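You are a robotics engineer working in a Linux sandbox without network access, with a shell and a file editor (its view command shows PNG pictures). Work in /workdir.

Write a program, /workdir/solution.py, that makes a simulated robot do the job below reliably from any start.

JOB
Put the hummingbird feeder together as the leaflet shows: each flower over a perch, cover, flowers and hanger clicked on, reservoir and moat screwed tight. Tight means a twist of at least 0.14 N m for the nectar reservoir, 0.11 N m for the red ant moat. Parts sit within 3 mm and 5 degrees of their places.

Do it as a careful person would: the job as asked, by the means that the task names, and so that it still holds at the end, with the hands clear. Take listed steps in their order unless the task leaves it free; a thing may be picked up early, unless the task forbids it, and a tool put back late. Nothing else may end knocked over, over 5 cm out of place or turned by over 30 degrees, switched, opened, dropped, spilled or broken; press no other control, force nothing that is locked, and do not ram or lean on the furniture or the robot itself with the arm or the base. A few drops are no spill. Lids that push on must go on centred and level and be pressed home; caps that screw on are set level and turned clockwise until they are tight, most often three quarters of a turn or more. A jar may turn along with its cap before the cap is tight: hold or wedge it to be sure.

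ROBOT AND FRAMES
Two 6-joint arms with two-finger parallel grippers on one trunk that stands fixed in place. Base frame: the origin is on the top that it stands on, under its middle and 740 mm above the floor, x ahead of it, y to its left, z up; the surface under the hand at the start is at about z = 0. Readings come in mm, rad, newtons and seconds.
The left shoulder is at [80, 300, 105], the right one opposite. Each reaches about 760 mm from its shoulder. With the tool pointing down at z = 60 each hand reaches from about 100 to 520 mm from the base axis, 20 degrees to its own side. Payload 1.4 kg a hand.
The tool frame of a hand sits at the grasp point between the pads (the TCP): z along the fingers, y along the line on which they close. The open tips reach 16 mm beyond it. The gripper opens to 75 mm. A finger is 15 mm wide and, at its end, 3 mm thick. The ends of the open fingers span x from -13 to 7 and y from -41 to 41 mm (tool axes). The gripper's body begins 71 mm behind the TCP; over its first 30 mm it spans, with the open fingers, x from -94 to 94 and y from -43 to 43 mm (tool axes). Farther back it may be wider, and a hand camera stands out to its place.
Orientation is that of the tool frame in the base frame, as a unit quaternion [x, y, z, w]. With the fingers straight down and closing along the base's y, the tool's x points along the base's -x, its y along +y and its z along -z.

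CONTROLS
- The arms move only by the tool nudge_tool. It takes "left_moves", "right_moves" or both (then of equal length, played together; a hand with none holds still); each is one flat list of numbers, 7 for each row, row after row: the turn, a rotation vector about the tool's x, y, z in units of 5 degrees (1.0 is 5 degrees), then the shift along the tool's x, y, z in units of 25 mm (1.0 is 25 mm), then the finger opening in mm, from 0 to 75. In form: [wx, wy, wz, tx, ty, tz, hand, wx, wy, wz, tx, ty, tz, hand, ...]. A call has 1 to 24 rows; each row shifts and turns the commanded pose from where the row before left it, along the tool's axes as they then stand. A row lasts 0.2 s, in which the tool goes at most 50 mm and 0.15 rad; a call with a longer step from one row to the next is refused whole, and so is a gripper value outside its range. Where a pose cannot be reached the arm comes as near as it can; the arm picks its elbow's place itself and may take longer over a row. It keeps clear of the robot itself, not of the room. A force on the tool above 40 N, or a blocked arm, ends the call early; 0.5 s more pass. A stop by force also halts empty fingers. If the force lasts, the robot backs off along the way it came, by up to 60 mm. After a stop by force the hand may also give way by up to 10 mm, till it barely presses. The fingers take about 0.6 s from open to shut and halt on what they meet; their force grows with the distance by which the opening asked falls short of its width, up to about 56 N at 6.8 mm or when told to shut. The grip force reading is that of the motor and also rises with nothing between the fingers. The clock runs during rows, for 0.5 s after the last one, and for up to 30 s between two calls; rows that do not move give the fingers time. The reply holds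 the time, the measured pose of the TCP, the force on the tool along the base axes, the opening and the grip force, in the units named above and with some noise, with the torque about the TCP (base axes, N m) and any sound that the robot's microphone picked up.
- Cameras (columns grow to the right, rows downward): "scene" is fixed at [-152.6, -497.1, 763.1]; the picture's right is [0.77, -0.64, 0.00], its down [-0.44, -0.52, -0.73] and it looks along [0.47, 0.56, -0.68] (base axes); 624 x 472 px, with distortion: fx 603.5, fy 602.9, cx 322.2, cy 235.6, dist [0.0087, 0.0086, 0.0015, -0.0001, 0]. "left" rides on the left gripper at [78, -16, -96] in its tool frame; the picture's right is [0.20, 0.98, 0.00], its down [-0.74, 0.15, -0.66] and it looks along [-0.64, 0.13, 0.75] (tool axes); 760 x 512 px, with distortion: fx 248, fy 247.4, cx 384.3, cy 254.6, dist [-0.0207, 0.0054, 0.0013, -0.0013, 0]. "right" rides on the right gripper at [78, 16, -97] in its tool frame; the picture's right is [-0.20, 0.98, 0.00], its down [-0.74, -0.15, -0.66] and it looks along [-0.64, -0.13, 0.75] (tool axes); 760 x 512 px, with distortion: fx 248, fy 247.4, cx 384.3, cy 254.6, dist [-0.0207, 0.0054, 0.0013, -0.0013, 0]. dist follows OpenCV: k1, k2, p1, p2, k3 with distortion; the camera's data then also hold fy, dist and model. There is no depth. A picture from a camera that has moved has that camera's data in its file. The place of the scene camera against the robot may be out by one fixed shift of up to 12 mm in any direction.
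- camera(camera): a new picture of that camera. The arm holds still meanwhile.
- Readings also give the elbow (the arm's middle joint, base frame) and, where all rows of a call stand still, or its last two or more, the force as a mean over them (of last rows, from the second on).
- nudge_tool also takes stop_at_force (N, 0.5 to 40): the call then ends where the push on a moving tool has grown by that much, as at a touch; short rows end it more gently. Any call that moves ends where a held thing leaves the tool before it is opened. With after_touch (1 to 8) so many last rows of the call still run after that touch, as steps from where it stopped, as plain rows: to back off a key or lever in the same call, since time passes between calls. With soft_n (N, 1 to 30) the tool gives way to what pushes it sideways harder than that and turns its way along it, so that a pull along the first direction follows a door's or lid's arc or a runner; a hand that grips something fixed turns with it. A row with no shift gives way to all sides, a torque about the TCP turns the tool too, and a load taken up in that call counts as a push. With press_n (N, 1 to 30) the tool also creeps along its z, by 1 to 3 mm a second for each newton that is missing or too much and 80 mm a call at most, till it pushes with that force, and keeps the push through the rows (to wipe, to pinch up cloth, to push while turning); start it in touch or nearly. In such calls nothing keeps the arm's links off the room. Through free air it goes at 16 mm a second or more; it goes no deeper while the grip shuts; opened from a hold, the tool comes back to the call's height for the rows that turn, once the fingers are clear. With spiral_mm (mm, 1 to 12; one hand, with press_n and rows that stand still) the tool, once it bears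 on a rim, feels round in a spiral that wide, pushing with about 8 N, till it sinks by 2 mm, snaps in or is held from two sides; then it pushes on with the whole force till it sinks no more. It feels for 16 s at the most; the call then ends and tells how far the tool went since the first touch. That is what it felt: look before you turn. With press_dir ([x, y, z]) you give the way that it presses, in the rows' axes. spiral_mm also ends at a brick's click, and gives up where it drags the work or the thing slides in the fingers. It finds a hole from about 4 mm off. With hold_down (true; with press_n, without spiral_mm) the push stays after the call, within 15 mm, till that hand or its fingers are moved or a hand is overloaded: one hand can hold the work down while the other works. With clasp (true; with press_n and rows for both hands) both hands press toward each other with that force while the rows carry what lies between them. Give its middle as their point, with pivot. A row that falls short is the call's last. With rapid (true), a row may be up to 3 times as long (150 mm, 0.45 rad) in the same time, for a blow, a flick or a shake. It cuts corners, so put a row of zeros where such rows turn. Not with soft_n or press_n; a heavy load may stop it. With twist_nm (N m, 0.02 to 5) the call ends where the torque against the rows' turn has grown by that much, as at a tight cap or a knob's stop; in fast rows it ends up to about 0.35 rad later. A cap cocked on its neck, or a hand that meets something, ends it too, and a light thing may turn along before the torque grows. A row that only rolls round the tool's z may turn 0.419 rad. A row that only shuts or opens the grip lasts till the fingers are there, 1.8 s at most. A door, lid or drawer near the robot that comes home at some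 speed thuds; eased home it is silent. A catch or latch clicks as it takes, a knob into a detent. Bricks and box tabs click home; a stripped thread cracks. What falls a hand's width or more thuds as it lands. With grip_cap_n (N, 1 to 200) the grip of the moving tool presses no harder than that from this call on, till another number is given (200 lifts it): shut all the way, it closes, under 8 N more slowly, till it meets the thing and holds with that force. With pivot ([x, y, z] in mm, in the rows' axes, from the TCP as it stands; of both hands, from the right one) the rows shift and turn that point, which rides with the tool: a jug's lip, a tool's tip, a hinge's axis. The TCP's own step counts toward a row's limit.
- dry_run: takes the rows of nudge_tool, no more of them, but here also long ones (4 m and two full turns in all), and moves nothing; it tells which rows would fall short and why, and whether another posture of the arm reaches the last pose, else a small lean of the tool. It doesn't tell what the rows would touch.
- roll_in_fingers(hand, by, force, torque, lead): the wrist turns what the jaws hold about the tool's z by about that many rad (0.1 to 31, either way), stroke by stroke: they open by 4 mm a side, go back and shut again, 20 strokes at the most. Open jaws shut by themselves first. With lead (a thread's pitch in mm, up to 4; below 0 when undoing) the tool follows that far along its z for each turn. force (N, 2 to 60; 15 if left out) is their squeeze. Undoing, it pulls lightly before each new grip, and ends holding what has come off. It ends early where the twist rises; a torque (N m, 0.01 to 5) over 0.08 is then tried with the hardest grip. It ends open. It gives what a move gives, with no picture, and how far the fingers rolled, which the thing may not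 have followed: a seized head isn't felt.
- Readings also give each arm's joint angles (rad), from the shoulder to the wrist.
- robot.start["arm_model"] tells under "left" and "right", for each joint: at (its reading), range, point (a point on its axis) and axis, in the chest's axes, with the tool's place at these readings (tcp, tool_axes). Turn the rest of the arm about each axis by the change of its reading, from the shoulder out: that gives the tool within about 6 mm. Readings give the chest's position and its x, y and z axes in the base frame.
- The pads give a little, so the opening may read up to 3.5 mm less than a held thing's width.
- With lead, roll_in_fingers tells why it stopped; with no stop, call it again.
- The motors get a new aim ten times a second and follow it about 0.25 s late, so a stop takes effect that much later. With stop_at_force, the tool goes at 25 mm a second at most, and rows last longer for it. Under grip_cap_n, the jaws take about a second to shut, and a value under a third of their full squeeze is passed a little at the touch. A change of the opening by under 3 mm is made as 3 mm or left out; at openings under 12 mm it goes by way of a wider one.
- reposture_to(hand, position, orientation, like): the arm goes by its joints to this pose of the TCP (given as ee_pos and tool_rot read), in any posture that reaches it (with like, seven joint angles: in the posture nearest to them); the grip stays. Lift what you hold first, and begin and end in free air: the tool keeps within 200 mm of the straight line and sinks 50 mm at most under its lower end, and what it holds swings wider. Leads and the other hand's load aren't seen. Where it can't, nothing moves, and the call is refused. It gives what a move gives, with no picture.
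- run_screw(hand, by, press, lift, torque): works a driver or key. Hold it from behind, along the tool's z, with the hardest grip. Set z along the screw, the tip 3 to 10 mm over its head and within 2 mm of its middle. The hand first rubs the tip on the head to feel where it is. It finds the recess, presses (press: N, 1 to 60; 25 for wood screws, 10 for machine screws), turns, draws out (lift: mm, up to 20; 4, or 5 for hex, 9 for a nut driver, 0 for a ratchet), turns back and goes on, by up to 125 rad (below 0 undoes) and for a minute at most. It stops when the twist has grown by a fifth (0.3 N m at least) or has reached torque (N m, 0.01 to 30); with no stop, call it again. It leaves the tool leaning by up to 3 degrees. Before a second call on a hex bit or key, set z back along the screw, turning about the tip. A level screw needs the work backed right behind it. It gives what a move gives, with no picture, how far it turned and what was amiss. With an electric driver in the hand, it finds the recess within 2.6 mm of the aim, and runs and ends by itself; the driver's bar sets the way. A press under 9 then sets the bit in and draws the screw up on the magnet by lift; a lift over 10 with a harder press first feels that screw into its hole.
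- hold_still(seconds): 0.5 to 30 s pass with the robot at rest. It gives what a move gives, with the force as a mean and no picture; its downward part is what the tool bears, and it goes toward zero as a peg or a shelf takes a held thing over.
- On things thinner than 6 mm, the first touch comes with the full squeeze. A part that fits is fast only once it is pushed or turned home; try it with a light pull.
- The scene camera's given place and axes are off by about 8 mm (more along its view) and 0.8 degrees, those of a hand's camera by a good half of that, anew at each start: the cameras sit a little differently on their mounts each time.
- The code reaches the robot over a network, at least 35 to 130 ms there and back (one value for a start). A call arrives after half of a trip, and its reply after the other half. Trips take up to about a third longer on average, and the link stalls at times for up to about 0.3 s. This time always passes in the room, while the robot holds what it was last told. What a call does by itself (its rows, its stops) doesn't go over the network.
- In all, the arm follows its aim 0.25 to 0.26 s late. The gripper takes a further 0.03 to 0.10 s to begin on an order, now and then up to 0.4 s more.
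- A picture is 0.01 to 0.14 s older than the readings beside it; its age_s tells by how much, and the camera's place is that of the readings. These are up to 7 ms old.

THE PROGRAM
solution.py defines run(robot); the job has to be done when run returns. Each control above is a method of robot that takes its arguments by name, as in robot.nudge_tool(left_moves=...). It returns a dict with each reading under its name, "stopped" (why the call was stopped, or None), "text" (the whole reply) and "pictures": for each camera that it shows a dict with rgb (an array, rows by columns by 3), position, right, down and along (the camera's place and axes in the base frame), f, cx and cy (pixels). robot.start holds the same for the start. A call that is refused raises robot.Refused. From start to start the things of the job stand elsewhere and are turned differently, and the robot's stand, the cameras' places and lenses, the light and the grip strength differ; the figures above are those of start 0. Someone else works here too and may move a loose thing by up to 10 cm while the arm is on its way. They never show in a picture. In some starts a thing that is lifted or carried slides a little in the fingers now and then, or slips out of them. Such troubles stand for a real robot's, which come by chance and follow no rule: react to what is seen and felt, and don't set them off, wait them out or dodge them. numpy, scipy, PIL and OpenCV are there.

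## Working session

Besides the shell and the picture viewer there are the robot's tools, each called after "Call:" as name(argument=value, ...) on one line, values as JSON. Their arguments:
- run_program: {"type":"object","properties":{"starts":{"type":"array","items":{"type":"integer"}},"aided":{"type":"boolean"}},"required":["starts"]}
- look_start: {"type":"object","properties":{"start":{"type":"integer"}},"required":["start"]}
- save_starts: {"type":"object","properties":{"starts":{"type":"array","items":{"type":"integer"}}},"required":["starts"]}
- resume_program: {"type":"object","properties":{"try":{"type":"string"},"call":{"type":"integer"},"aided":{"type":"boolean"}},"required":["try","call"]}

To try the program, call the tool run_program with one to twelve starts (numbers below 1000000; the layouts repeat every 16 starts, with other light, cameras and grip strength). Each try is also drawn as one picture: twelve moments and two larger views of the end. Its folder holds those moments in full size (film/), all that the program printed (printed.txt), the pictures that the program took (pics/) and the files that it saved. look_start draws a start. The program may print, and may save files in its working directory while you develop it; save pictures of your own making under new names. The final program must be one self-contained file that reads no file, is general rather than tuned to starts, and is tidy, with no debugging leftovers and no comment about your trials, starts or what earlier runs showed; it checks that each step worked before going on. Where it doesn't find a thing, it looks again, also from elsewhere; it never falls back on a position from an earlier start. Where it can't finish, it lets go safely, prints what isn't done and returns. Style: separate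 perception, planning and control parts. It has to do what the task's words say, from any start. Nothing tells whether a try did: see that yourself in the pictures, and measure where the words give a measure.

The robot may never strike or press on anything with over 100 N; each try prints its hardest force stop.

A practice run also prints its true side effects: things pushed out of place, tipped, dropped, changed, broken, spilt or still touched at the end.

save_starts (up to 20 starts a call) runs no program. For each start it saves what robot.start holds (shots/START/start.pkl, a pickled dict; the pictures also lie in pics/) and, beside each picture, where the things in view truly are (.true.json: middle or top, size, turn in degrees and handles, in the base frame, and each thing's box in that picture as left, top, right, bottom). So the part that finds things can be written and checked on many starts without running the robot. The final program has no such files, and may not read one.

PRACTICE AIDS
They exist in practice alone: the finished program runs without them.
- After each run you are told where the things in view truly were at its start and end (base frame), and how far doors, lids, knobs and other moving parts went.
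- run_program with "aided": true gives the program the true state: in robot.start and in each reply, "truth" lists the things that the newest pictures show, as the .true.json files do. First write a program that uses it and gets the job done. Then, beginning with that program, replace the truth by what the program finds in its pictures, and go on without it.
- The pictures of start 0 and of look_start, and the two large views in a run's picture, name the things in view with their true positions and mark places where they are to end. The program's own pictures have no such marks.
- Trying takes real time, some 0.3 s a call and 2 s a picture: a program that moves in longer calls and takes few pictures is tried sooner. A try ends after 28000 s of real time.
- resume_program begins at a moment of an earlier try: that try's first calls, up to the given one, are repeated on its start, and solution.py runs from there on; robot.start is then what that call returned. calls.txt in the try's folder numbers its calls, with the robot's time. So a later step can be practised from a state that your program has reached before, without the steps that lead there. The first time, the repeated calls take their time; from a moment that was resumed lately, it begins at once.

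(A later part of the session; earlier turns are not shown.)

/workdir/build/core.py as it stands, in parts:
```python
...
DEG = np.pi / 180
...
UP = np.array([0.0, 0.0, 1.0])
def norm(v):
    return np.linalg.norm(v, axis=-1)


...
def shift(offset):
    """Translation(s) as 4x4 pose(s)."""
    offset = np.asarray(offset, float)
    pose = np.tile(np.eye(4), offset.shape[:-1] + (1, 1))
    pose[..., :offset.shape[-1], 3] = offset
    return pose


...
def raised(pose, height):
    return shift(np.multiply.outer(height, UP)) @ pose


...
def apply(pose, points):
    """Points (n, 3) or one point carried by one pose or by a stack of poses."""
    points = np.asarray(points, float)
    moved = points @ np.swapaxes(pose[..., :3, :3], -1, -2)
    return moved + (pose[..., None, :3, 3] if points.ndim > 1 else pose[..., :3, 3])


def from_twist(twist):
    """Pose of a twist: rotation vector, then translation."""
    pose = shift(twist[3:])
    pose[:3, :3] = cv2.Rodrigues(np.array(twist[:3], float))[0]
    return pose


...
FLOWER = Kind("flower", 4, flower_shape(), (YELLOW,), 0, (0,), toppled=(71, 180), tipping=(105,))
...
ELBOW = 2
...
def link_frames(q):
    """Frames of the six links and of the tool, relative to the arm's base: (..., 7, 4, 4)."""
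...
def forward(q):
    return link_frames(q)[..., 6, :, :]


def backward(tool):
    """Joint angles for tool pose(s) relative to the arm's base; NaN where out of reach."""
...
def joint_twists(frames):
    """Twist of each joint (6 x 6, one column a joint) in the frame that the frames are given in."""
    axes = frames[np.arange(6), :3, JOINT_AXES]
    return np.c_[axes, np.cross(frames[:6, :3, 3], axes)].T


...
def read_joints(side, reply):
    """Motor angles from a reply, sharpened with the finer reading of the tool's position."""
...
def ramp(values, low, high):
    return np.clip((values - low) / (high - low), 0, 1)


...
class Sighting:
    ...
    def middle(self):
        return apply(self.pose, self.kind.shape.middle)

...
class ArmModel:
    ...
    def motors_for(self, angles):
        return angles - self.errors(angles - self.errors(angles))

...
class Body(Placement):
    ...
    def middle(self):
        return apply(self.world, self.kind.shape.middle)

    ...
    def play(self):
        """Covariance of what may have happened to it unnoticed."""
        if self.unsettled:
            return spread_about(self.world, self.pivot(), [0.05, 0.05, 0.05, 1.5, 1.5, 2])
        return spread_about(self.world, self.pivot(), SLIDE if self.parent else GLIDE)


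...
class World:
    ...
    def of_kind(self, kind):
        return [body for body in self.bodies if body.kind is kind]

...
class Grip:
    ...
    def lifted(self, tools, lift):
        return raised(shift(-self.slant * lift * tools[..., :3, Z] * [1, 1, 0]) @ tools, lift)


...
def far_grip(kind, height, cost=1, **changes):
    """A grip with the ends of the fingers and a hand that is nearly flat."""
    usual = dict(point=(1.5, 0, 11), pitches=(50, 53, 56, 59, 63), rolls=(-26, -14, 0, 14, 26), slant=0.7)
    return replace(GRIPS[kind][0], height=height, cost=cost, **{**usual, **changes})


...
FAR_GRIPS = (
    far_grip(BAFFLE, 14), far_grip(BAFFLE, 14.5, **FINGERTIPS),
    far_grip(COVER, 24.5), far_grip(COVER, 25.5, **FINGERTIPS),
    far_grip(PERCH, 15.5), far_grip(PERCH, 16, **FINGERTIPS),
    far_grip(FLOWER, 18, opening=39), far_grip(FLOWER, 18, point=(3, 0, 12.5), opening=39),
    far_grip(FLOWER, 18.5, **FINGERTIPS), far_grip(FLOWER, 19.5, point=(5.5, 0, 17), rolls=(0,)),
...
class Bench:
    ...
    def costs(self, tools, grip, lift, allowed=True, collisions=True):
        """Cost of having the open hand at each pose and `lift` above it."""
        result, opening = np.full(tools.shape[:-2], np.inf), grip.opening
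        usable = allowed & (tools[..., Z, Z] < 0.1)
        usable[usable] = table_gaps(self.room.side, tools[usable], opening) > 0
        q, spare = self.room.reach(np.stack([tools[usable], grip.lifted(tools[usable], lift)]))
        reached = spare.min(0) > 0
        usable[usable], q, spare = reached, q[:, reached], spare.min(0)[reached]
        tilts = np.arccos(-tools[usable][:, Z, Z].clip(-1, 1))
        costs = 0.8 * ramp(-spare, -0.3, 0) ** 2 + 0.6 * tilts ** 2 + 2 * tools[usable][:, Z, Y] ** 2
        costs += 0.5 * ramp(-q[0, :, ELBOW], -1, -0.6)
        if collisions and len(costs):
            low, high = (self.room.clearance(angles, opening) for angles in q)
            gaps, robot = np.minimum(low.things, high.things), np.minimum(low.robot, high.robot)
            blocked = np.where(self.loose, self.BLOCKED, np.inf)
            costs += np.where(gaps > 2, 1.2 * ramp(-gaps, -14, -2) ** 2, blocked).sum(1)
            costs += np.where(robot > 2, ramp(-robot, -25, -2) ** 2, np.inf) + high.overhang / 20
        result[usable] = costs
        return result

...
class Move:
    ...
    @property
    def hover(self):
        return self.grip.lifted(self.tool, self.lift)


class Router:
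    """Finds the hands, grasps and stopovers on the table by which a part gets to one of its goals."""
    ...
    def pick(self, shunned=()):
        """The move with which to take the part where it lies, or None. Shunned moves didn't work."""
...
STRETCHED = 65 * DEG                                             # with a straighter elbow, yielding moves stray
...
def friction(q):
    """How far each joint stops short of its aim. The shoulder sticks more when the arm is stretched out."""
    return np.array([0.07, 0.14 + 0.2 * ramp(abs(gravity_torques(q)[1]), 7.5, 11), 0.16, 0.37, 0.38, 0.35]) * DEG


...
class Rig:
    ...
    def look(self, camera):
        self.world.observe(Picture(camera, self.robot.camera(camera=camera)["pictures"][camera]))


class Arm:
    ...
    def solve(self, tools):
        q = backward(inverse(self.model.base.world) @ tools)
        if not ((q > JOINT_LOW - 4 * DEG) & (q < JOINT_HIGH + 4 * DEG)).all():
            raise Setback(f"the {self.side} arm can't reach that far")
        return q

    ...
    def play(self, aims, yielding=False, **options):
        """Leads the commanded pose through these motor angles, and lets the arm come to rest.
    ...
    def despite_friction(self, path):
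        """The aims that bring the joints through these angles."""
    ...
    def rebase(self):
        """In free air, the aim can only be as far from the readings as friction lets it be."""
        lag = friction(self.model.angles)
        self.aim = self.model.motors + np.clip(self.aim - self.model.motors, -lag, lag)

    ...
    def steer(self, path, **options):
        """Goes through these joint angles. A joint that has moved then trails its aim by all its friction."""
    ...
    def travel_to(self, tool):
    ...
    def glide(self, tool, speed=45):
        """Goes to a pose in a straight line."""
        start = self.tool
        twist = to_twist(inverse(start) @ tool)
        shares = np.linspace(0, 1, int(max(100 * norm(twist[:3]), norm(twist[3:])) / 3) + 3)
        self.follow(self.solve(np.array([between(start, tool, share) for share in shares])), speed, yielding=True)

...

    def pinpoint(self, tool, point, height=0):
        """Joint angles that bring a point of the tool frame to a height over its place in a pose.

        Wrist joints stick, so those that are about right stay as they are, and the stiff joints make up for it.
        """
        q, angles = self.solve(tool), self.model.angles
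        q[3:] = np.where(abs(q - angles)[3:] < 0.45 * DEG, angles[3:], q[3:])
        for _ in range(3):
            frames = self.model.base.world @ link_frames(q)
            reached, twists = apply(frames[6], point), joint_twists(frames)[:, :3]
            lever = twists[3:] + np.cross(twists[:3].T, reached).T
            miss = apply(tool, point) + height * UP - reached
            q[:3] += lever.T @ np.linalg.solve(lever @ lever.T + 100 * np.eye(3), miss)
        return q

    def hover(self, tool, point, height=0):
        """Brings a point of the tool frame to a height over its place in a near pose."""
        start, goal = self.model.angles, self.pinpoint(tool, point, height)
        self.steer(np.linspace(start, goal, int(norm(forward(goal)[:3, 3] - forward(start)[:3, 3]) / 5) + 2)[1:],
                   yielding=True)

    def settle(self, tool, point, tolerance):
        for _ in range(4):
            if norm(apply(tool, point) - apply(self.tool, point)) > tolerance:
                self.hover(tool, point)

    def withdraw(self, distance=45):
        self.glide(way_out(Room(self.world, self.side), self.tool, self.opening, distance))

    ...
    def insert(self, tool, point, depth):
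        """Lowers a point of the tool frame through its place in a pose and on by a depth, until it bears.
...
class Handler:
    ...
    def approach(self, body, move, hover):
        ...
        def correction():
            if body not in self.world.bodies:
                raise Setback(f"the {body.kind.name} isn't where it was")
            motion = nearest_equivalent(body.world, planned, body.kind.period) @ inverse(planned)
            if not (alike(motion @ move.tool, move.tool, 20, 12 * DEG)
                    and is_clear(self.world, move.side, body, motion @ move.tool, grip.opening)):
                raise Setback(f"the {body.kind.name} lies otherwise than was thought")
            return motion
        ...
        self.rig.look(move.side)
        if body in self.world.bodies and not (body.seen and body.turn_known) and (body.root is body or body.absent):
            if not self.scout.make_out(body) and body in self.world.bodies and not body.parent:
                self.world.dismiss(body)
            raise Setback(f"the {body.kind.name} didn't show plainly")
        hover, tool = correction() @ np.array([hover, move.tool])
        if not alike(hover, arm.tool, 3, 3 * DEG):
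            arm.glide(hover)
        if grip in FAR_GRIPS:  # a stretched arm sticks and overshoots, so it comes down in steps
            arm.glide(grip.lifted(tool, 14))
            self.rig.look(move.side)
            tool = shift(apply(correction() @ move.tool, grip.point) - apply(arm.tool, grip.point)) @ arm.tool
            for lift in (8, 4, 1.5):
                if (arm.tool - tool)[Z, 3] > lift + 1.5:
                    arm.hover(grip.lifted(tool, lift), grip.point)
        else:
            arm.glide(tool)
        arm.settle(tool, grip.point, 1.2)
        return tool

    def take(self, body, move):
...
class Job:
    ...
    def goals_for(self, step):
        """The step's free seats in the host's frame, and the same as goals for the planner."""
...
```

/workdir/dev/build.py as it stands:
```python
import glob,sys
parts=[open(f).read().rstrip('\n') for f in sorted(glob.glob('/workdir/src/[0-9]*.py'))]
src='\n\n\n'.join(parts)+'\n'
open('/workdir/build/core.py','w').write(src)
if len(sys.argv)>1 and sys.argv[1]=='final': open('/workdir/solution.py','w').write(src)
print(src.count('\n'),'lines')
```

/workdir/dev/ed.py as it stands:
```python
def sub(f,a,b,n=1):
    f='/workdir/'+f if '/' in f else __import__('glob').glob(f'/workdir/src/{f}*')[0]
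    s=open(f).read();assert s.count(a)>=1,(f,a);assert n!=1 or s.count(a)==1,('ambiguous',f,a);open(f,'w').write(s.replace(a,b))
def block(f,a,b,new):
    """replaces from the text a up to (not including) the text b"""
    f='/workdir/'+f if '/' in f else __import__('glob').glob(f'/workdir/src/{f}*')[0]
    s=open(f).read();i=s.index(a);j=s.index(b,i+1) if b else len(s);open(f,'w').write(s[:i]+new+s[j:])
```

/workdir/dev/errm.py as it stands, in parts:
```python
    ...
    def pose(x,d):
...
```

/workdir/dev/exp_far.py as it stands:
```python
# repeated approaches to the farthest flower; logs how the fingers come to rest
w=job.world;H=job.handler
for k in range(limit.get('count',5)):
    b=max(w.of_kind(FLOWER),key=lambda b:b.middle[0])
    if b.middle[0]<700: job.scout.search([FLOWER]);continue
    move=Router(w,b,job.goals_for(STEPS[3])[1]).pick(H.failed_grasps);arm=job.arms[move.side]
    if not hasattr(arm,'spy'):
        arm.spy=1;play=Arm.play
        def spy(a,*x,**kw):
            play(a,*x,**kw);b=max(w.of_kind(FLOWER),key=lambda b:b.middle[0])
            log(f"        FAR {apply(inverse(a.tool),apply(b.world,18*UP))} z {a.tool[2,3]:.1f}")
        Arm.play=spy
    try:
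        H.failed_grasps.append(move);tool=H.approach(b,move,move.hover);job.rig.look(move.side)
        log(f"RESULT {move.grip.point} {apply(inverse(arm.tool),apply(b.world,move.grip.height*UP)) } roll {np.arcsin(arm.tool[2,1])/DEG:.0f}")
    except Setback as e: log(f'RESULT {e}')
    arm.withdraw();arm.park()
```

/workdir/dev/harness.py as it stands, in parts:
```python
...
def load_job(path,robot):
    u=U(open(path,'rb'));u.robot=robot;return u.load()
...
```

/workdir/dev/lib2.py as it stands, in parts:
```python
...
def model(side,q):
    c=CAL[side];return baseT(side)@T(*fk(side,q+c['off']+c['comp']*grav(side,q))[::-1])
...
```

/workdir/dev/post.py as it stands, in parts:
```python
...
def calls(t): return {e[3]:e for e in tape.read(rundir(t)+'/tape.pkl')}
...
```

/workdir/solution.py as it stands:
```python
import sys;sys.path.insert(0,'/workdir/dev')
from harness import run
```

```bash
cd /workdir && cat > dev/exp_settle.py <<'E'
w=job.world;H=job.handler
b=max(w.of_kind(FLOWER),key=lambda b:b.middle[0])
move=Router(w,b,job.goals_for(STEPS[3])[1]).pick();arm=job.arms[move.side];arm.opening=39
centre=raised(move.tool,35);arm.travel_to(raised(move.tool,50)@shift([0,0,-15]));point=move.grip.point
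log(f'elbow {arm.solve(centre)[2]/DEG}')
rng=np.random.default_rng(1);base=np.array([0.07,0.14,0.16,0.37,0.38,0.35])*DEG
for name,fr,rows in (('old fast',base,0),('old slow',base,8),('new slow',base+[0,.2*DEG,0,0,0,0],8),('less slow',base*[1,.5,.5,1,1,1],8),('none fast',base*[1,0,0,1,1,1],0)):
    core.friction=lambda q:fr
    out=[]
    for k in range(16):
        tool=shift(apply(centre,point)+rng.uniform(-1,1,3)*[1.5,1.5,5]-apply(arm.tool,point))@arm.tool
        need=apply(tool,point)-apply(arm.tool,point)
        start,goal=arm.model.angles,arm.pinpoint(tool,point)
        if rows:
            aim=arm.despite_friction([goal])[0];a0=arm.aim;before=arm.model.motors;lag=fr*np.sign(aim-arm.model.motors_for(goal))
            arm.play(np.linspace(a0,aim,rows+1)[1:]);arm.rebase();arm.aim=np.where(abs(arm.model.motors-before)>3*DEADBAND,arm.model.motors+lag,arm.aim)
        else: arm.hover(tool,point)
        err=apply(arm.tool,point)-apply(tool,point);out.append((need[2],err[2],err[0],err[1]))
    out=np.array(out)[1:]
    log(f'RESULT {name} rms {np.sqrt((out[:,1:]**2).mean(0))} need {out[:,0]} over {out[:,1]*np.sign(out[:,0])}')
E
echo '{"setbacks":3,"exp":"exp_settle.py"}' > dev/limit.json
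```

```text
(no output)
```

Call:
resume_program(try="072_start91", call=342, aided=true)

```text
start 91: the program ran to its end; ended at 736 s after 19 calls; force stops 1, the hardest at 40 N; side effects: none; picture: runs/075_start91/film.png
truly, at the start (base frame, mm): feeder basin middle [369.0, 10.0, 13.0], turned -28.0 degrees; white baffle ring middle [136.0, -48.0, 9.0], turned -1.0 degrees; green perch middle [292.0, -274.0, 10.0], turned -11.0 degrees; green perch middle [195.0, 101.0, 10.0], turned 140.0 degrees; green perch middle [651.0, -447.0, 10.0], turned -18.0 degrees; green perch middle [397.0, -372.0, 10.0], turned -35.0 degrees; feeder cover middle [310.0, 235.0, 15.0], turned -127.0 degrees; yellow flower port middle [238.0, -95.0, 11.0], turned 41.0 degrees; yellow flower port middle [400.0, -250.0, 11.0], turned -39.0 degrees; yellow flower port middle [760.0, -203.0, 11.0], turned -137.0 degrees; yellow flower port middle [558.0, -518.0, 11.0], turned -69.0 degrees; nectar reservoir middle [541.0, -329.0, 29.0], turned -169.0 degrees; red ant moat middle [731.0, -283.0, 20.0], turned 36.0 degrees; hanger middle [416.0, -154.0, 8.0], turned -40.0 degrees; drying block middle [608.0, -170.0, 13.0], turned -45.0 degrees; leaflet middle [631.0, 87.0, 133.0], turned -46.0 degrees
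truly, at the end (base frame, mm): feeder basin middle [309.0, 14.0, 13.0], turned 1.0 degrees; green perch middle [379.0, -55.0, 14.0], turned -44.0 degrees; green perch middle [239.0, 82.0, 14.0], turned 136.0 degrees; green perch middle [241.0, -56.0, 14.0], turned -134.0 degrees; green perch middle [377.0, 84.0, 14.0], turned 46.0 degrees; feeder cover middle [309.0, 14.0, 34.0], turned 91.0 degrees; yellow flower port middle [343.0, 49.0, 42.0], turned -5.0 degrees; yellow flower port middle [344.0, -21.0, 41.0], turned 104.0 degrees; yellow flower port middle [760.0, -203.0, 11.0], turned -137.0 degrees; yellow flower port middle [274.0, 48.0, 41.0], turned 151.0 degrees; nectar reservoir middle [541.0, -329.0, 29.0], turned -169.0 degrees; red ant moat middle [731.0, -283.0, 20.0], turned 36.0 degrees; hanger middle [416.0, -154.0, 8.0], turned -40.0 degrees; drying block middle [608.0, -170.0, 13.0], turned -45.0 degrees; leaflet middle [631.0, 87.0, 133.0], turned -46.0 degrees
 exec(open('/workdir/dev/'+limit['exp']).read(),dict(globals(),job=job,px=px,limit=limit))
                         ~~~~^^^^^^^^^^^^^^^^^^^^^^^^^^^^^^^^^^^^^^^^^^^^^^^^^^^^^^^^^^^^^^^^^^^^^^^^^^^^^^^^^^^^^
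  File "<string>", line 16, in <module>
  File "/workdir/build/core.py", line 2367, in play
    raise Setback(stopped)
core.Setback: stopped in row 1 (right hand): the force on the tool passed its limit at 40 N (the readings are from after the stop); the commanded pose is now the measured one

calls 361 pics 0 clock 736 real 15 cpu 4
```

```bash
cd /workdir && grep -E "RESULT|elbow" runs/075_start91/log.txt | sed 's/  */ /g'
```

```text
 344 714 elbow 30.652567207190746
 360 735 RESULT old fast rms [3.6 1.9 1.3] need [ 3.1 2.4 1.7 -0.5 -4.8 6.9 -1. -4.4 1.1 3.4 0.5 -7.7 8.1 -2.7 5.1] over [-1.1 -1.8 -1.9 -5.8 3.4 3.3 0. -3.2 -6.9 2.4 3.1 4.2 2.6 6. 0.7]
```

```bash
cd /workdir && sed -i 's/centre=raised(move.tool,35);arm.travel_to(raised(move.tool,50)@shift(\[0,0,-15\]))/centre=shift([-9,0,30])@move.tool;arm.travel_to(shift([-25,0,40])@move.tool);arm.glide(centre)/' dev/exp_settle.py
```

```text
(no output)
```

Call:
resume_program(try="072_start91", call=342, aided=true)

```text
start 91: the program ran to its end; ended at 883 s after 83 calls; force stops 0; side effects: none; picture: runs/076_start91/film.png
truly, at the start (base frame, mm): feeder basin middle [369.0, 10.0, 13.0], turned -28.0 degrees; white baffle ring middle [136.0, -48.0, 9.0], turned -1.0 degrees; green perch middle [292.0, -274.0, 10.0], turned -11.0 degrees; green perch middle [195.0, 101.0, 10.0], turned 140.0 degrees; green perch middle [651.0, -447.0, 10.0], turned -18.0 degrees; green perch middle [397.0, -372.0, 10.0], turned -35.0 degrees; feeder cover middle [310.0, 235.0, 15.0], turned -127.0 degrees; yellow flower port middle [238.0, -95.0, 11.0], turned 41.0 degrees; yellow flower port middle [400.0, -250.0, 11.0], turned -39.0 degrees; yellow flower port middle [760.0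, -203.0, 11.0], turned -137.0 degrees; yellow flower port middle [558.0, -518.0, 11.0], turned -69.0 degrees; nectar reservoir middle [541.0, -329.0, 29.0], turned -169.0 degrees; red ant moat middle [731.0, -283.0, 20.0], turned 36.0 degrees; hanger middle [416.0, -154.0, 8.0], turned -40.0 degrees; drying block middle [608.0, -170.0, 13.0], turned -45.0 degrees; leaflet middle [631.0, 87.0, 133.0], turned -46.0 degrees
truly, at the end (base frame, mm): feeder basin middle [309.0, 14.0, 13.0], turned 1.0 degrees; green perch middle [379.0, -55.0, 14.0], turned -44.0 degrees; green perch middle [239.0, 82.0, 14.0], turned 136.0 degrees; green perch middle [377.0, 84.0, 14.0], turned 46.0 degrees; feeder cover middle [309.0, 14.0, 34.0], turned 91.0 degrees; yellow flower port middle [343.0, 49.0, 42.0], turned -5.0 degrees; yellow flower port middle [344.0, -21.0, 41.0], turned 104.0 degrees; yellow flower port middle [760.0, -203.0, 11.0], turned -137.0 degrees; yellow flower port middle [274.0, 48.0, 41.0], turned 151.0 degrees; nectar reservoir middle [541.0, -329.0, 29.0], turned -169.0 degrees; red ant moat middle [731.0, -283.0, 20.0], turned 36.0 degrees; hanger middle [416.0, -154.0, 8.0], turned -40.0 degrees; drying block middle [608.0, -170.0, 13.0], turned -45.0 degrees; leaflet middle [631.0, 87.0, 133.0], turned -46.0 degrees

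calls 425 pics 0 clock 883 real 70 cpu 5
```

```bash
cd /workdir && grep -E "RESULT|elbow" runs/076_start91/log.txt | sed 's/  */ /g'
```

```text
 345 716 elbow 41.9851533009219
 361 737 RESULT old fast rms [7.3 2.8 0.9] need [-3. 7.7 -6.3 4.9 -7.1 11.4 -4.7 2.4 -3.7 4.1 -4.7 3.3 -3. 6.3 -8.2] over [6.4 6.2 7.2 8.1 7.9 7. 6.8 8. 7.6 7.6 7.9 6.9 6.4 7.4 7.5]
 377 778 RESULT old slow rms [7.5 2.7 1. ] need [ -5.9 7.2 -9. 9.2 -13.7 13.6 -8.4 5.9 -4.7 5.4 -12.5 14.7 -13.4 8.3 -6.8] over [ 6.7 5.1 7.4 10. 8.4 5.1 4.8 8. 7.9 8. 8.5 8.4 7.5 7.1 7.6]
 393 819 RESULT new slow rms [3.6 3. 0.8] need [-4.7 6.2 -9. 3.3 2.2 -0.5 -2.9 6.4 -6.9 2.7 -0.6 6. -2.5 -5.7 -4.7] over [ 2.4 2.8 2.6 2.9 -3.4 -3.7 3.6 3.3 3.5 3.6 3.8 3.8 2.7 -5.2 5. ]
 409 860 RESULT less slow rms [6.9 2.1 1. ] need [ -7.2 10.2 -4.3 1.9 3.1 -1.7 2.2 -1.8 1.3 -12.3 10.8 -8.9 8.9 -3.4 6.4] over [ 8.7 8.7 6.9 4.3 -2.8 -2. -0. 5. 8.6 8.1 8.2 7.9 8.9 8.5 6.1]
 425 883 RESULT none fast rms [8.3 2.2 0.9] need [ 11.4 -6.8 8.1 -8.5 5.6 -5.4 8.9 -8.3 11.5 -16.7 8.6 -8. 16.1 -11. 0.9] over [7.7 7.6 8.5 9.1 8.3 8.2 8.9 8.7 8.6 8.7 8.6 8.5 8.1 7.4 8.2]
```

```bash
cd /workdir && python3 - <<'E'
import sys;sys.path.insert(0,'/workdir/dev')
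from ed import *
sub('70','0.14 + 0.2 * ramp','0.14 + 0.3 * ramp')
block('70','    def pinpoint(','    def hover(','''    def levers(self, q, point):
        """Where a point of the tool frame is at these joint angles, and how the three stiff joints move it."""
        frames = self.model.base.world @ link_frames(q)
        reached, twists = apply(frames[6], point), joint_twists(frames)[:, :3]
        return reached, twists[3:] + np.cross(twists[:3].T, reached).T

    def pinpoint(self, tool, point, height=0):
        """Joint angles that bring a point of the tool frame to a height over its place in a pose.

        Wrist joints stick, so those that are about right stay as they are, and the stiff joints make up for it.
        """
        q, angles = self.solve(tool), self.model.angles
        q[3:] = np.where(abs(q - angles)[3:] < 0.45 * DEG, angles[3:], q[3:])
        for _ in range(3):
            reached, lever = self.levers(q, point)
            miss = apply(tool, point) + height * UP - reached
            q[:3] += lever.T @ np.linalg.solve(lever @ lever.T + 100 * np.eye(3), miss)
        return q

''')
sub('70','''    def withdraw(''','''    def sink(self, place, point):
        """Brings a point of the tool frame down to a place in steps, with an arm that is nearly stretched out.

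        Friction then throws the hand up or down whenever a joint turns back, so as few joints move as will do.
        """
        for _ in range(7):
            reached, lever = self.levers(self.model.angles, point)
            miss = place - reached
            miss[Z] += max(-0.5 * miss[Z] - 1.5, 0)
            for count in (2, 3):
                change = np.linalg.lstsq(lever[:, :count], miss, rcond=None)[0]
                if norm(miss - lever[:, :count] @ change) < 2:
                    break
            if norm(lever[:, :count] @ change) < 1.2:
                return
            self.steer([self.model.angles + np.r_[change, np.zeros(6 - count)]])

    def withdraw(''')
block('80','        if grip in FAR_GRIPS:','        return tool\n','''        if arm.solve(tool)[ELBOW] < STRETCHED:
            arm.glide(grip.lifted(tool, 14))
            if grip in FAR_GRIPS:
                self.rig.look(move.side)
                tool = correction() @ move.tool
            arm.sink(apply(tool, grip.point), grip.point)
        else:
            arm.glide(tool)
            arm.settle(tool, grip.point, 1.2)
''')
sub('70','''    def settle(self, tool, point, tolerance):
        for _ in range(4):''','''    def settle(self, tool, point, tolerance):
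        for _ in range(2):''')
E
python3 dev/build.py; echo '{"setbacks":3,"exp":"exp_far.py","count":6}' > dev/limit.json
```

```text
3181 lines
```

Call:
resume_program(try="072_start91", call=342, aided=true)

```text
start 91: the program ran to its end; ended at 847 s after 77 calls; force stops 0; side effects: none; picture: runs/077_start91/film.png
truly, at the start (base frame, mm): feeder basin middle [369.0, 10.0, 13.0], turned -28.0 degrees; white baffle ring middle [136.0, -48.0, 9.0], turned -1.0 degrees; green perch middle [292.0, -274.0, 10.0], turned -11.0 degrees; green perch middle [195.0, 101.0, 10.0], turned 140.0 degrees; green perch middle [651.0, -447.0, 10.0], turned -18.0 degrees; green perch middle [397.0, -372.0, 10.0], turned -35.0 degrees; feeder cover middle [310.0, 235.0, 15.0], turned -127.0 degrees; yellow flower port middle [238.0, -95.0, 11.0], turned 41.0 degrees; yellow flower port middle [400.0, -250.0, 11.0], turned -39.0 degrees; yellow flower port middle [760.0, -203.0, 11.0], turned -137.0 degrees; yellow flower port middle [558.0, -518.0, 11.0], turned -69.0 degrees; nectar reservoir middle [541.0, -329.0, 29.0], turned -169.0 degrees; red ant moat middle [731.0, -283.0, 20.0], turned 36.0 degrees; hanger middle [416.0, -154.0, 8.0], turned -40.0 degrees; drying block middle [608.0, -170.0, 13.0], turned -45.0 degrees; leaflet middle [631.0, 87.0, 133.0], turned -46.0 degrees
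truly, at the end (base frame, mm): feeder basin middle [309.0, 14.0, 13.0], turned 1.0 degrees; green perch middle [379.0, -55.0, 14.0], turned -44.0 degrees; green perch middle [377.0, 84.0, 14.0], turned 46.0 degrees; feeder cover middle [309.0, 14.0, 34.0], turned 91.0 degrees; yellow flower port middle [343.0, 49.0, 42.0], turned -5.0 degrees; yellow flower port middle [344.0, -21.0, 41.0], turned 104.0 degrees; yellow flower port middle [760.0, -203.0, 11.0], turned -137.0 degrees; yellow flower port middle [274.0, 48.0, 41.0], turned 151.0 degrees; nectar reservoir middle [541.0, -329.0, 29.0], turned -169.0 degrees; red ant moat middle [731.0, -283.0, 20.0], turned 36.0 degrees; hanger middle [416.0, -154.0, 8.0], turned -40.0 degrees; drying block middle [608.0, -170.0, 13.0], turned -45.0 degrees; leaflet middle [631.0, 87.0, 133.0], turned -46.0 degrees

calls 419 pics 16 clock 847 real 95 cpu 33
```

```bash
cd /workdir && grep -E "FAR|RESULT|LOOK" runs/077_start91/log.txt | awk '{ $1="";$2=""; print }' | grep -v "FAR.* z [0-9][0-9][0-9]" | sed 's/LOOK.*/L/; s/FAR //; s/  */ /g' | tr '\n' ';' | sed 's/RESULT/\nRESULT/g'
```

```text
 [-282.5 -175.7 10.9] z 64.0; [18.9 2.4 45.2] z 60.3; L; [17. 4.3 42.8] z 57.7; [10.2 3.3 25.5] z 41.8; L; [ 7.9 0.2 12.9] z 31.7; [ 4. 2.1 12.2] z 28.7; [ 2. -1.6 10.2] z 25.2; [ 3.5 2.1 11.7] z 28.0; [-1.4 -1.3 8.4] z 21.6; [ 2.7 0.7 13.3] z 28.1; [-0.8 -2.4 9.9] z 22.8; L; 
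RESULT (1.5, 0, 11) [-0.5 -2.3 10.1] roll -12; [ 90.2 405.5 -224.7] z 67.0; L; [12.5 -4.1 42.1] z 51.3; L; [21.7 -8.8 44.1] z 60.4; [ 9.4 -4.2 24.5] z 39.2; L; [ 8.1 -3. 12.9] z 31.8; [ 3.3 -3. 11.4] z 27.3; [0.1 1.5 9.3] z 22.2; [ 4.6 -4.5 12.8] z 29.7; [0.1 1.7 9.5] z 22.3; [ 3.9 -2.4 11.7] z 27.7; [-0.8 2.7 9.1] z 21.0; L; 
RESULT (1.5, 0, 11) [-2.8 2.8 12.6] roll 22; [ 39.3 -19. 39.4] z 75.6; [ 4. -6.7 45.5] z 47.9; L; [19.4 -9. 44.5] z 58.9; [10.4 -4.1 23.3] z 39.4; L; [ 6.8 -2.9 14.4] z 31.5; [ 3. -0.2 12.1] z 26.6; [ 0.8 -1.4 11.9] z 25.2; [ 1.1 2.3 10.3] z 23.2; [ 5.1 -4.1 13.3] z 30.2; [-0.5 2.6 9.7] z 21.6; [ 3.7 -2.6 12.4] z 28.1; L; 
RESULT (1.5, 0, 11) [ 0.3 -0.8 15.6] roll 22; [ 7.2 -1. 58.5] z 54.9; [12.6 5.2 45.3] z 56.5; L; [ 9.8 4.5 25.4] z 41.7; L; [ 9.8 4.8 14. ] z 34.9; [-0.3 -1.1 13.9] z 25.6; [3.4 1.6 9.8] z 26.6; [ 2.4 0.2 11.8] z 26.7; [-0.6 0.1 10.6] z 23.8; [ 7.1 1.7 13.3] z 31.4; [-2. -0.6 9.9] z 22.2; L; 
RESULT (1.5, 0, 11) [-1.2 -3.2 11.3] roll -20; [17.9 5.4 49.8] z 63.2; [24.9 3.4 46.6] z 65.7; L; [15.8 4.9 47.3] z 59.5; [10.3 1. 25.7] z 41.5; L; [ 3.8 0.8 16.5] z 30.8; [ 6. -0.2 12.4] z 29.8; [-0.4 0.2 10.6] z 24.0; [14.8 2.6 16.3] z 39.5; [ 0.1 -0.1 15. ] z 27.0; [-1.1 -1.7 9.4] z 22.3; [ 5. 0.7 13.2] z 29.8; L; 
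RESULT (3, 0, 12.5) [ 3.2 -1.3 12.4] roll -12; [27.8 6. 49.3] z 70.1;
```

```bash
cd /workdir && python3 - <<'E'
import sys;sys.path.insert(0,'/workdir/dev')
from ed import *
sub('70','0.14 + 0.3 * ramp','0.14 + 0.13 * ramp')
sub('70','''            if norm(lever[:, :count] @ change) < 1.2:''','''            if norm(lever[:, :count] @ change) < 1.5:''')
sub('70','miss[Z] += max(-0.5 * miss[Z] - 1.5, 0)','miss[Z] += max(-0.5 * miss[Z] - 1, 0)')
E
python3 dev/build.py
```

```text
3181 lines
```

Call:
resume_program(try="072_start91", call=342, aided=true)

```text
start 91: the program ran to its end; ended at 844 s after 70 calls; force stops 0; side effects: none; picture: runs/078_start91/film.png
truly, at the start (base frame, mm): feeder basin middle [369.0, 10.0, 13.0], turned -28.0 degrees; white baffle ring middle [136.0, -48.0, 9.0], turned -1.0 degrees; green perch middle [292.0, -274.0, 10.0], turned -11.0 degrees; green perch middle [195.0, 101.0, 10.0], turned 140.0 degrees; green perch middle [651.0, -447.0, 10.0], turned -18.0 degrees; green perch middle [397.0, -372.0, 10.0], turned -35.0 degrees; feeder cover middle [310.0, 235.0, 15.0], turned -127.0 degrees; yellow flower port middle [238.0, -95.0, 11.0], turned 41.0 degrees; yellow flower port middle [400.0, -250.0, 11.0], turned -39.0 degrees; yellow flower port middle [760.0, -203.0, 11.0], turned -137.0 degrees; yellow flower port middle [558.0, -518.0, 11.0], turned -69.0 degrees; nectar reservoir middle [541.0, -329.0, 29.0], turned -169.0 degrees; red ant moat middle [731.0, -283.0, 20.0], turned 36.0 degrees; hanger middle [416.0, -154.0, 8.0], turned -40.0 degrees; drying block middle [608.0, -170.0, 13.0], turned -45.0 degrees; leaflet middle [631.0, 87.0, 133.0], turned -46.0 degrees
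truly, at the end (base frame, mm): feeder basin middle [309.0, 14.0, 13.0], turned 1.0 degrees; green perch middle [379.0, -55.0, 14.0], turned -44.0 degrees; green perch middle [377.0, 84.0, 14.0], turned 46.0 degrees; feeder cover middle [309.0, 14.0, 34.0], turned 91.0 degrees; yellow flower port middle [343.0, 49.0, 42.0], turned -5.0 degrees; yellow flower port middle [344.0, -21.0, 41.0], turned 104.0 degrees; yellow flower port middle [762.0, -203.0, 11.0], turned -136.0 degrees; yellow flower port middle [274.0, 48.0, 41.0], turned 151.0 degrees; nectar reservoir middle [541.0, -329.0, 29.0], turned -169.0 degrees; red ant moat middle [731.0, -283.0, 20.0], turned 36.0 degrees; hanger middle [416.0, -154.0, 8.0], turned -40.0 degrees; drying block middle [608.0, -170.0, 13.0], turned -45.0 degrees; leaflet middle [631.0, 87.0, 133.0], turned -46.0 degrees

calls 412 pics 16 clock 844 real 100 cpu 37
```

```bash
cd /workdir && grep -E "FAR|RESULT|LOOK" runs/078_start91/log.txt | awk '{ $1="";$2=""; print }' | grep -v "FAR.* z [0-9][0-9][0-9]" | sed 's/LOOK.*/L/; s/FAR //; s/  */ /g' | tr '\n' ';' | sed 's/RESULT/\nRESULT/g'
```

```text
 [-280.5 -178.1 13.4] z 65.9; [15. 1.1 43.7] z 56.4; L; [17.4 4.2 43.8] z 58.4; [12.7 3.4 26.2] z 44.0; L; [ 7.8 1.2 15.8] z 33.6; [-5.7 -1.5 12.1] z 20.7; [11.8 2.4 11.8] z 34.5; [-4.8 -1.8 12.9] z 21.9; [ 9.4 1.7 10.6] z 31.9; [-3.5 -1.3 12.3] z 22.6; [ 5. 0.8 11.7] z 29.0; L; 
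RESULT (1.5, 0, 11) [ 5.4 0. 12.5] roll -12; [27.2 7.2 48.9] z 69.7; [14.5 4.9 44.8] z 57.1; L; [ 8.7 2.6 25.3] z 40.2; L; [ 7.9 2.4 14.5] z 33.2; [-3.3 -2.4 10.6] z 21.4; [ 6.5 3. 12.5] z 31.0; [6.2 0.4 9.8] z 28.6; [-4.4 -0.1 11. ] z 21.2; [ 7.3 1. 11.4] z 30.5; [-4.8 -1.1 11.4] z 21.0; L; 
RESULT (1.5, 0, 11) [-5.7 -3.2 10.8] roll -11; [ 83.2 410.5 -209.5] z 63.7; L; [ 8.1 -6.1 46.4] z 52.9; L; [16.7 -7.2 41.9] z 56.3; [14.4 -7.9 26.2] z 45.9; L; [ 8.8 -3.6 15.8] z 34.5; [ 1.9 -2.2 13.7] z 27.8; [ 3.6 0.9 11.5] z 26.7; [ 2. -0.9 12.1] z 26.5; [-0.1 3. 10.6] z 22.8; [ 0.2 1.3 13.3] z 25.1; [ 2.3 0.4 10.5] z 25.4; L; 
RESULT (1.5, 0, 11) [ 2.5 0.9 11.8] roll 21; [21.9 -9.1 46.8] z 63.8; [ 8. -9.1 47.4] z 52.4; L; [21.1 -8.1 43.2] z 59.2; [ 8. -2.9 25. ] z 38.0; L; [ 8.4 -4.3 13.9] z 33.0; [ 6.8 -3.6 11.3] z 30.2; [ 1.1 -0. 12. ] z 24.9; L; 
RESULT (1.5, 0, 11) [-0.8 1. 14.3] roll 22; [18.1 -8.3 50.3] z 61.4; [15.7 -6.5 46.2] z 56.5; L; [13.1 -8.3 24.1] z 43.4; L; [ 8.1 -2.7 15.8] z 33.2; [ 2.6 -2.6 13.9] z 28.1; [-0.1 4.3 11.7] z 22.3; [ 3.4 -4. 11.9] z 28.1; [2.4 0.5 9.8] z 24.6; L; 
RESULT (1.5, 0, 11) [2.4 0.4 9.8] roll 23; [ 287.6 1.5 -387.2] z 71.8;
```

```bash
cd /workdir && cat > /tmp/q.py <<'E'
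np.set_printoptions(precision=2)
t='078_start91'
job=load_job(sorted(glob.glob('/workdir/runs/072_start91/ck/342_*'))[-1],None)
C=calls(t)
aim=forward(job.arms['right'].aim);pa=pm=None
for n in range(343,372):
    e=C[n]
    if e[0]!='nudge_tool': continue
    rows=np.reshape(e[1]['right_moves'],(-1,7))
    for r in rows: aim=aim@from_twist(r[:6]*ROW_UNITS)
    m=read_joints('right',e[2]);a=backward(aim)
    if pa is not None and len(rows)<8: print(n,len(rows),'daim',(a-pa)[:5]/DEG,'dm',(m-pm)[:5]/DEG,'aim-m',(a-m)[:5]/DEG,'el %.1f'%(m[2]/DEG),np.array(e[2]['right_wrist_force']))
    pa,pm=a,m
E
dev/pp < /tmp/q.py
```

```text
346 4 daim [-0.05 -0.58  0.68 -1.6   1.12] dm [-0.06 -0.03  0.4  -1.31  1.02] aim-m [ 0.05 -0.2  -0.38 -0.47  0.68] el 46.7 [7.3 0.6 0.1]
347 5 daim [ 0.36  4.82 -4.55  1.    0.25] dm [ 0.33  3.74 -3.5  -0.87  0.39] aim-m [ 0.08  0.87 -1.44  1.4   0.53] el 43.2 [-7.  -1.7 -0.4]
349 3 daim [ 0.35  2.82 -2.91  0.04 -0.01] dm [ 0.38  3.14 -3.61  0.69  0.  ] aim-m [ 0.05  0.56 -0.74  0.75  0.52] el 39.6 [-7.2 -2.1 -0.7]
350 3 daim [-0.18  0.42 -0.01  0.    0.  ] dm [-0.15  0.39  1.04  0.3   0.01] aim-m [ 0.02  0.59 -1.78  0.45  0.51] el 40.6 [4.5 0.7 0. ]
351 3 daim [ 0.26  0.72 -1.85  0.05 -0.  ] dm [ 0.23  1.14 -3.85  0.28  0.  ] aim-m [0.06 0.17 0.21 0.22 0.51] el 36.8 [-7.2 -0.6  0.5]
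352 3 daim [-0.26 -1.32  2.27  0.02  0.01] dm [-0.2  -1.1   3.24  0.53 -0.01] aim-m [ 0.   -0.06 -0.76 -0.29  0.52] el 40.0 [ 7.2  0.2 -1. ]
353 3 daim [ 0.22  1.52 -2.45  0.08 -0.01] dm [ 0.21  1.2  -3.09 -0.51  0.06] aim-m [ 0.01  0.26 -0.11  0.31  0.46] el 36.9 [-6.5  0.1  0.2]
354 3 daim [-0.26 -1.37  2.17  0.    0.01] dm [-0.19 -1.13  2.93  0.3  -0.01] aim-m [-0.05  0.02 -0.87  0.01  0.47] el 39.9 [6.  1.3 0.4]
355 3 daim [ 0.21  1.26 -1.94  0.07 -0.  ] dm [ 0.1   0.48 -1.5  -0.4   0.  ] aim-m [ 0.06  0.8  -1.3   0.48  0.46] el 38.4 [0.4 0.4 1.6]
361 5 daim [ 0.51  4.43 -4.18 -0.93  0.84] dm [ 0.48  4.   -3.1  -1.4   0.11] aim-m [ 0.05  0.96 -1.57  0.84  0.22] el 43.0 [-5.2 -0.8 -0.5]
363 3 daim [ 0.2   2.77 -3.19  0.04 -0.  ] dm [ 0.15  3.28 -4.41  0.59 -0.01] aim-m [ 0.1   0.46 -0.35  0.29  0.22] el 38.6 [-7.1 -1.1 -0.3]
364 3 daim [ 0.04  0.4   0.04 -0.02  0.  ] dm [0.11 0.3  1.11 0.07 0.11] aim-m [ 0.02  0.56 -1.42  0.2   0.11] el 39.7 [3.8 0.7 0.4]
365 3 daim [-0.18  0.28 -1.05  0.03 -0.  ] dm [-0.13  0.03 -1.19 -0.45  0.  ] aim-m [-0.02  0.81 -1.29  0.68  0.1 ] el 38.5 [0.6 0.9 0.8]
366 3 daim [ 0.24  0.32  0.04 -0.02  0.  ] dm [ 0.21  0.37 -0.11 -0.39 -0.11] aim-m [ 0.01  0.75 -1.14  1.05  0.21] el 38.4 [-7.4 -0.7  0. ]
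367 3 daim [-0.28 -1.16  1.63  0.    0.  ] dm [-0.31 -0.53  1.62  0.58 -0.01] aim-m [ 0.05  0.12 -1.13  0.48  0.22] el 40.0 [ 7.5  1.3 -0.9]
368 3 daim [ 0.32  0.81 -1.37  0.02 -0.  ] dm [ 0.27  0.24 -1.52 -0.41 -0.01] aim-m [ 0.09  0.68 -0.98  0.92  0.23] el 38.5 [-5.7 -0.5 -0.2]
369 3 daim [-0.24 -0.92  1.38  0.    0.  ] dm [-0.22 -0.36  1.63  0.64 -0.  ] aim-m [ 0.07  0.12 -1.23  0.28  0.24] el 40.1 [ 6.5  0.4 -0.3]
```

```bash
cd /workdir && cat > dev/exp_settle.py <<'E'
w=job.world;H=job.handler
np.set_printoptions(precision=2)
b=max(w.of_kind(FLOWER),key=lambda b:b.middle[0])
move=Router(w,b,job.goals_for(STEPS[3])[1]).pick();arm=job.arms[move.side];arm.opening=39
centre=shift([-9,0,30])@move.tool;arm.travel_to(shift([-25,0,40])@move.tool);arm.glide(centre)
def do(name,d,rows=1):
    m=arm.model.motors;z=arm.tool[2,3]
    arm.play(np.linspace(arm.aim,arm.aim+np.array(d+[0]*(6-len(d)))*DEG,rows+1)[1:])
    log(f'RESULT {name} {d} r{rows} dm {(arm.model.motors-m)[:4]/DEG} off {(arm.aim-arm.model.motors)[:4]/DEG} el {arm.model.motors[2]/DEG:.1f} dz {arm.tool[2,3]-z:.1f}')
for rows in (1,8):
  for k in range(2):
    do('out',[0,2,-3.],rows);do('still',[0]);do('pan',[.2]);do('sh',[0,.3]);do('sh',[0,.3]);do('sh',[0,.3]);do('sh',[0,-.5]);do('sh',[0,-.4])
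    do('in',[0,-2,3.],rows);do('still',[0]);do('pan',[-.2])
E
echo '{"setbacks":3,"exp":"exp_settle.py"}' > dev/limit.json
```

```text
(no output)
```

Call:
resume_program(try="072_start91", call=342, aided=true)

```text
start 91: the program ran to its end; ended at 772 s after 47 calls; force stops 0; side effects: none; picture: runs/079_start91/film.png
truly, at the start (base frame, mm): feeder basin middle [369.0, 10.0, 13.0], turned -28.0 degrees; white baffle ring middle [136.0, -48.0, 9.0], turned -1.0 degrees; green perch middle [292.0, -274.0, 10.0], turned -11.0 degrees; green perch middle [195.0, 101.0, 10.0], turned 140.0 degrees; green perch middle [651.0, -447.0, 10.0], turned -18.0 degrees; green perch middle [397.0, -372.0, 10.0], turned -35.0 degrees; feeder cover middle [310.0, 235.0, 15.0], turned -127.0 degrees; yellow flower port middle [238.0, -95.0, 11.0], turned 41.0 degrees; yellow flower port middle [400.0, -250.0, 11.0], turned -39.0 degrees; yellow flower port middle [760.0, -203.0, 11.0], turned -137.0 degrees; yellow flower port middle [558.0, -518.0, 11.0], turned -69.0 degrees; nectar reservoir middle [541.0, -329.0, 29.0], turned -169.0 degrees; red ant moat middle [731.0, -283.0, 20.0], turned 36.0 degrees; hanger middle [416.0, -154.0, 8.0], turned -40.0 degrees; drying block middle [608.0, -170.0, 13.0], turned -45.0 degrees; leaflet middle [631.0, 87.0, 133.0], turned -46.0 degrees
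truly, at the end (base frame, mm): feeder basin middle [309.0, 14.0, 13.0], turned 1.0 degrees; green perch middle [379.0, -55.0, 14.0], turned -44.0 degrees; green perch middle [239.0, 82.0, 14.0], turned 136.0 degrees; green perch middle [377.0, 84.0, 14.0], turned 46.0 degrees; feeder cover middle [309.0, 14.0, 34.0], turned 91.0 degrees; yellow flower port middle [343.0, 49.0, 42.0], turned -5.0 degrees; yellow flower port middle [344.0, -21.0, 41.0], turned 104.0 degrees; yellow flower port middle [760.0, -203.0, 11.0], turned -137.0 degrees; yellow flower port middle [274.0, 48.0, 41.0], turned 151.0 degrees; nectar reservoir middle [541.0, -329.0, 29.0], turned -169.0 degrees; red ant moat middle [731.0, -283.0, 20.0], turned 36.0 degrees; hanger middle [416.0, -154.0, 8.0], turned -40.0 degrees; drying block middle [608.0, -170.0, 13.0], turned -45.0 degrees; leaflet middle [631.0, 87.0, 133.0], turned -46.0 degrees

calls 389 pics 0 clock 772 real 31 cpu 4
```

```bash
cd /workdir && grep -E "RESULT" runs/079_start91/log.txt | sed 's/.*RESULT//; s/  */ /g'
```

```text
 out [0, 2, -3.0] r1 dm [-0.03 1.97 -1.89 0.18] off [-0.04 0.3 -1.27 0.19] el 38.4 dz -9.2
 still [0] r1 dm [-0.01 0.02 -0.1 0.01] off [-0.03 0.28 -1.17 0.18] el 38.3 dz 0.4
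 pan [0.2] r1 dm [ 0.19 -0.02 -0.04 0.08] off [-0.02 0.3 -1.13 0.1 ] el 38.3 dz 0.3
 sh [0, 0.3] r1 dm [-0.06 -0.07 -0.27 -0.55] off [ 0.04 0.67 -0.86 0.65] el 38.0 dz 4.4
 sh [0, 0.3] r1 dm [ 0.04 0.69 -0.71 0.38] off [-0. 0.28 -0.15 0.27] el 37.3 dz -3.8
 sh [0, 0.3] r1 dm [0.02 0.31 1. 0.31] off [-0.03 0.27 -1.15 -0.04] el 38.3 dz -11.7
 sh [0, -0.5] r1 dm [-0. -0.17 -0.29 0.17] off [-0.02 -0.05 -0.86 -0.21] el 38.0 dz 3.6
 sh [0, -0.4] r1 dm [-0.04 -0.32 -0.16 0. ] off [ 0.01 -0.14 -0.7 -0.21] el 37.8 dz 4.8
 in [0, -2, 3.0] r1 dm [ 0.03 -2.15 3.32 -0.09] off [-0.02 0.02 -1.02 -0.13] el 41.2 dz 0.7
 still [0] r1 dm [ 0. -0.05 0.05 -0.09] off [-0.02 0.06 -1.08 -0.04] el 41.2 dz 0.4
 pan [-0.2] r1 dm [-0.17 -0.05 -0.03 0.1 ] off [-0.05 0.11 -1.04 -0.14] el 41.2 dz 0.5
 out [0, 2, -3.0] r1 dm [-0.04 1.55 -3.46 -0.39] off [-0.01 0.56 -0.58 0.25] el 37.7 dz 8.6
 still [0] r1 dm [0. 0. 0. 0.] off [-0.01 0.56 -0.58 0.25] el 37.7 dz 0.0
 pan [0.2] r1 dm [ 0.21 0.15 -0.34 0.03] off [-0.02 0.4 -0.24 0.22] el 37.4 dz 0.6
 sh [0, 0.3] r1 dm [0.01 0.23 1.23 0.35] off [-0.03 0.47 -1.48 -0.13] el 38.6 dz -12.6
 sh [0, 0.3] r1 dm [-0. 0.39 -0.79 -0.21] off [-0.03 0.38 -0.69 0.08] el 37.8 dz 1.8
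 sh [0, 0.3] r1 dm [0.01 0.12 0.56 0.1 ] off [-0.04 0.56 -1.25 -0.02] el 38.4 dz -5.7
 sh [0, -0.5] r1 dm [ 0.02 -0.11 0. -0. ] off [-0.06 0.17 -1.25 -0.02] el 38.4 dz 1.2
 sh [0, -0.4] r1 dm [ 0.02 -0.03 -0.98 0.12] off [-0.08 -0.2 -0.27 -0.14] el 37.4 dz 7.1
 in [0, -2, 3.0] r1 dm [-0.03 -1.68 2.47 0.68] off [-0.04 -0.51 0.26 -0.82] el 39.9 dz -0.6
 still [0] r1 dm [-0. -0.01 -0. -0. ] off [-0.04 -0.51 0.26 -0.82] el 39.9 dz 0.1
 pan [-0.2] r1 dm [-0.22 -0.07 -0.4 -0.1 ] off [-0.02 -0.44 0.66 -0.71] el 39.5 dz 4.0
 out [0, 2, -3.0] r8 dm [-0.03 1.22 -1.98 -0.9 ] off [ 0.01 0.34 -0.36 0.18] el 37.5 dz 3.0
 still [0] r1 dm [-0.01 0. -0. -0. ] off [ 0.01 0.34 -0.36 0.19] el 37.5 dz 0.0
 pan [0.2] r1 dm [ 0.24 0.02 -0.03 -0.02] off [-0.03 0.31 -0.32 0.21] el 37.5 dz -0.0
 sh [0, 0.3] r1 dm [0.01 0.2 0.62 0.24] off [-0.03 0.42 -0.95 -0.03] el 38.1 dz -7.5
 sh [0, 0.3] r1 dm [-0.1 0.21 -0.2 -0.39] off [ 0.07 0.5 -0.74 0.36] el 37.9 dz 0.2
 sh [0, 0.3] r1 dm [-0. 0.25 1.22 -0.22] off [ 0.08 0.55 -1.96 0.58] el 39.1 dz -11.1
 sh [0, -0.5] r1 dm [ 0.02 -0.04 -2.22 0.6 ] off [ 0.05 0.09 0.26 -0.02] el 36.9 dz 14.9
 sh [0, -0.4] r1 dm [-0.06 0.03 0.54 0.3 ] off [ 0.11 -0.34 -0.28 -0.31] el 37.4 dz -5.2
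 in [0, -2, 3.0] r8 dm [ 0.11 -2.25 3.36 -0.53] off [ 0. -0.08 -0.64 0.21] el 40.8 dz 2.8
 still [0] r1 dm [ 0. -0.03 0.02 0.01] off [ 0. -0.05 -0.66 0.2 ] el 40.8 dz 0.2
 pan [-0.2] r1 dm [-0.15 -0.01 0.01 0.01] off [-0.05 -0.05 -0.67 0.19] el 40.8 dz -0.0
 out [0, 2, -3.0] r8 dm [-0.11 1.76 -3.67 -0.05] off [ 0.06 0.19 -0. 0.24] el 37.1 dz 6.8
 still [0] r1 dm [-0. 0. -0.01 0.05] off [0.06 0.19 0.01 0.2 ] el 37.1 dz -0.1
 pan [0.2] r1 dm [0.19 0.11 0.15 0.21] off [ 0.07 0.09 -0.14 -0.01] el 37.3 dz -3.0
 sh [0, 0.3] r1 dm [0.05 0.17 1.22 0.02] off [ 0.02 0.21 -1.36 -0.03] el 38.5 dz -10.9
 sh [0, 0.3] r1 dm [-0.03 0.44 -1.58 -0.22] off [0.04 0.08 0.21 0.18] el 36.9 dz 7.1
 sh [0, 0.3] r1 dm [-0.06 0.29 0.8 0.33] off [ 0.11 0.08 -0.58 -0.15] el 37.7 dz -10.1
 sh [0, -0.5] r1 dm [ 0.05 -0.37 0.17 0. ] off [ 0.06 -0.05 -0.75 -0.15] el 37.9 dz 3.0
 sh [0, -0.4] r1 dm [-0.02 -0.2 -0.68 -0.12] off [ 0.08 -0.25 -0.07 -0.04] el 37.2 dz 7.6
 in [0, -2, 3.0] r8 dm [ 0.07 -2.13 3.32 -0.12] off [ 0. -0.11 -0.39 0.08] el 40.5 dz 0.5
 still [0] r1 dm [-0. 0.02 -0.09 0.02] off [ 0. -0.14 -0.29 0.06] el 40.4 dz 0.3
 pan [-0.2] r1 dm [-0.18 -0.02 -0.02 0.1 ] off [-0.02 -0.11 -0.27 -0.04] el 40.4 dz 0.2
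```

```bash
cd /workdir && python3 - <<'E'
import sys;sys.path.insert(0,'/workdir/dev')
from ed import *
sub('65','''        costs += 0.5 * ramp(-q[0, :, ELBOW], -1, -0.6)
''','''        costs += 0.5 * ramp(-q[0, :, ELBOW], -1, -0.6) + 4 * ramp(-q[0, :, ELBOW], -47 * DEG, -39 * DEG)
''')
sub('65','''far_grip(FLOWER, 18, point=(3, 0, 12.5), opening=39),''','''far_grip(FLOWER, 18, point=(2.5, 0, 12.2), opening=39),''')
E
python3 dev/build.py; echo '{"setbacks":3,"exp":"exp_far.py","count":6}' > dev/limit.json; sed -i 's/H.failed_grasps.append(move);tool/log(f"RESULT elbow {arm.solve(move.tool)[2]\/DEG:.0f} c {move.cost:.1f}");b.anchor(None,b.world@spin(5*DEG),ON_TABLE+[0,0,0,3,3,0]);tool/' dev/exp_far.py
```

```text
3181 lines
```

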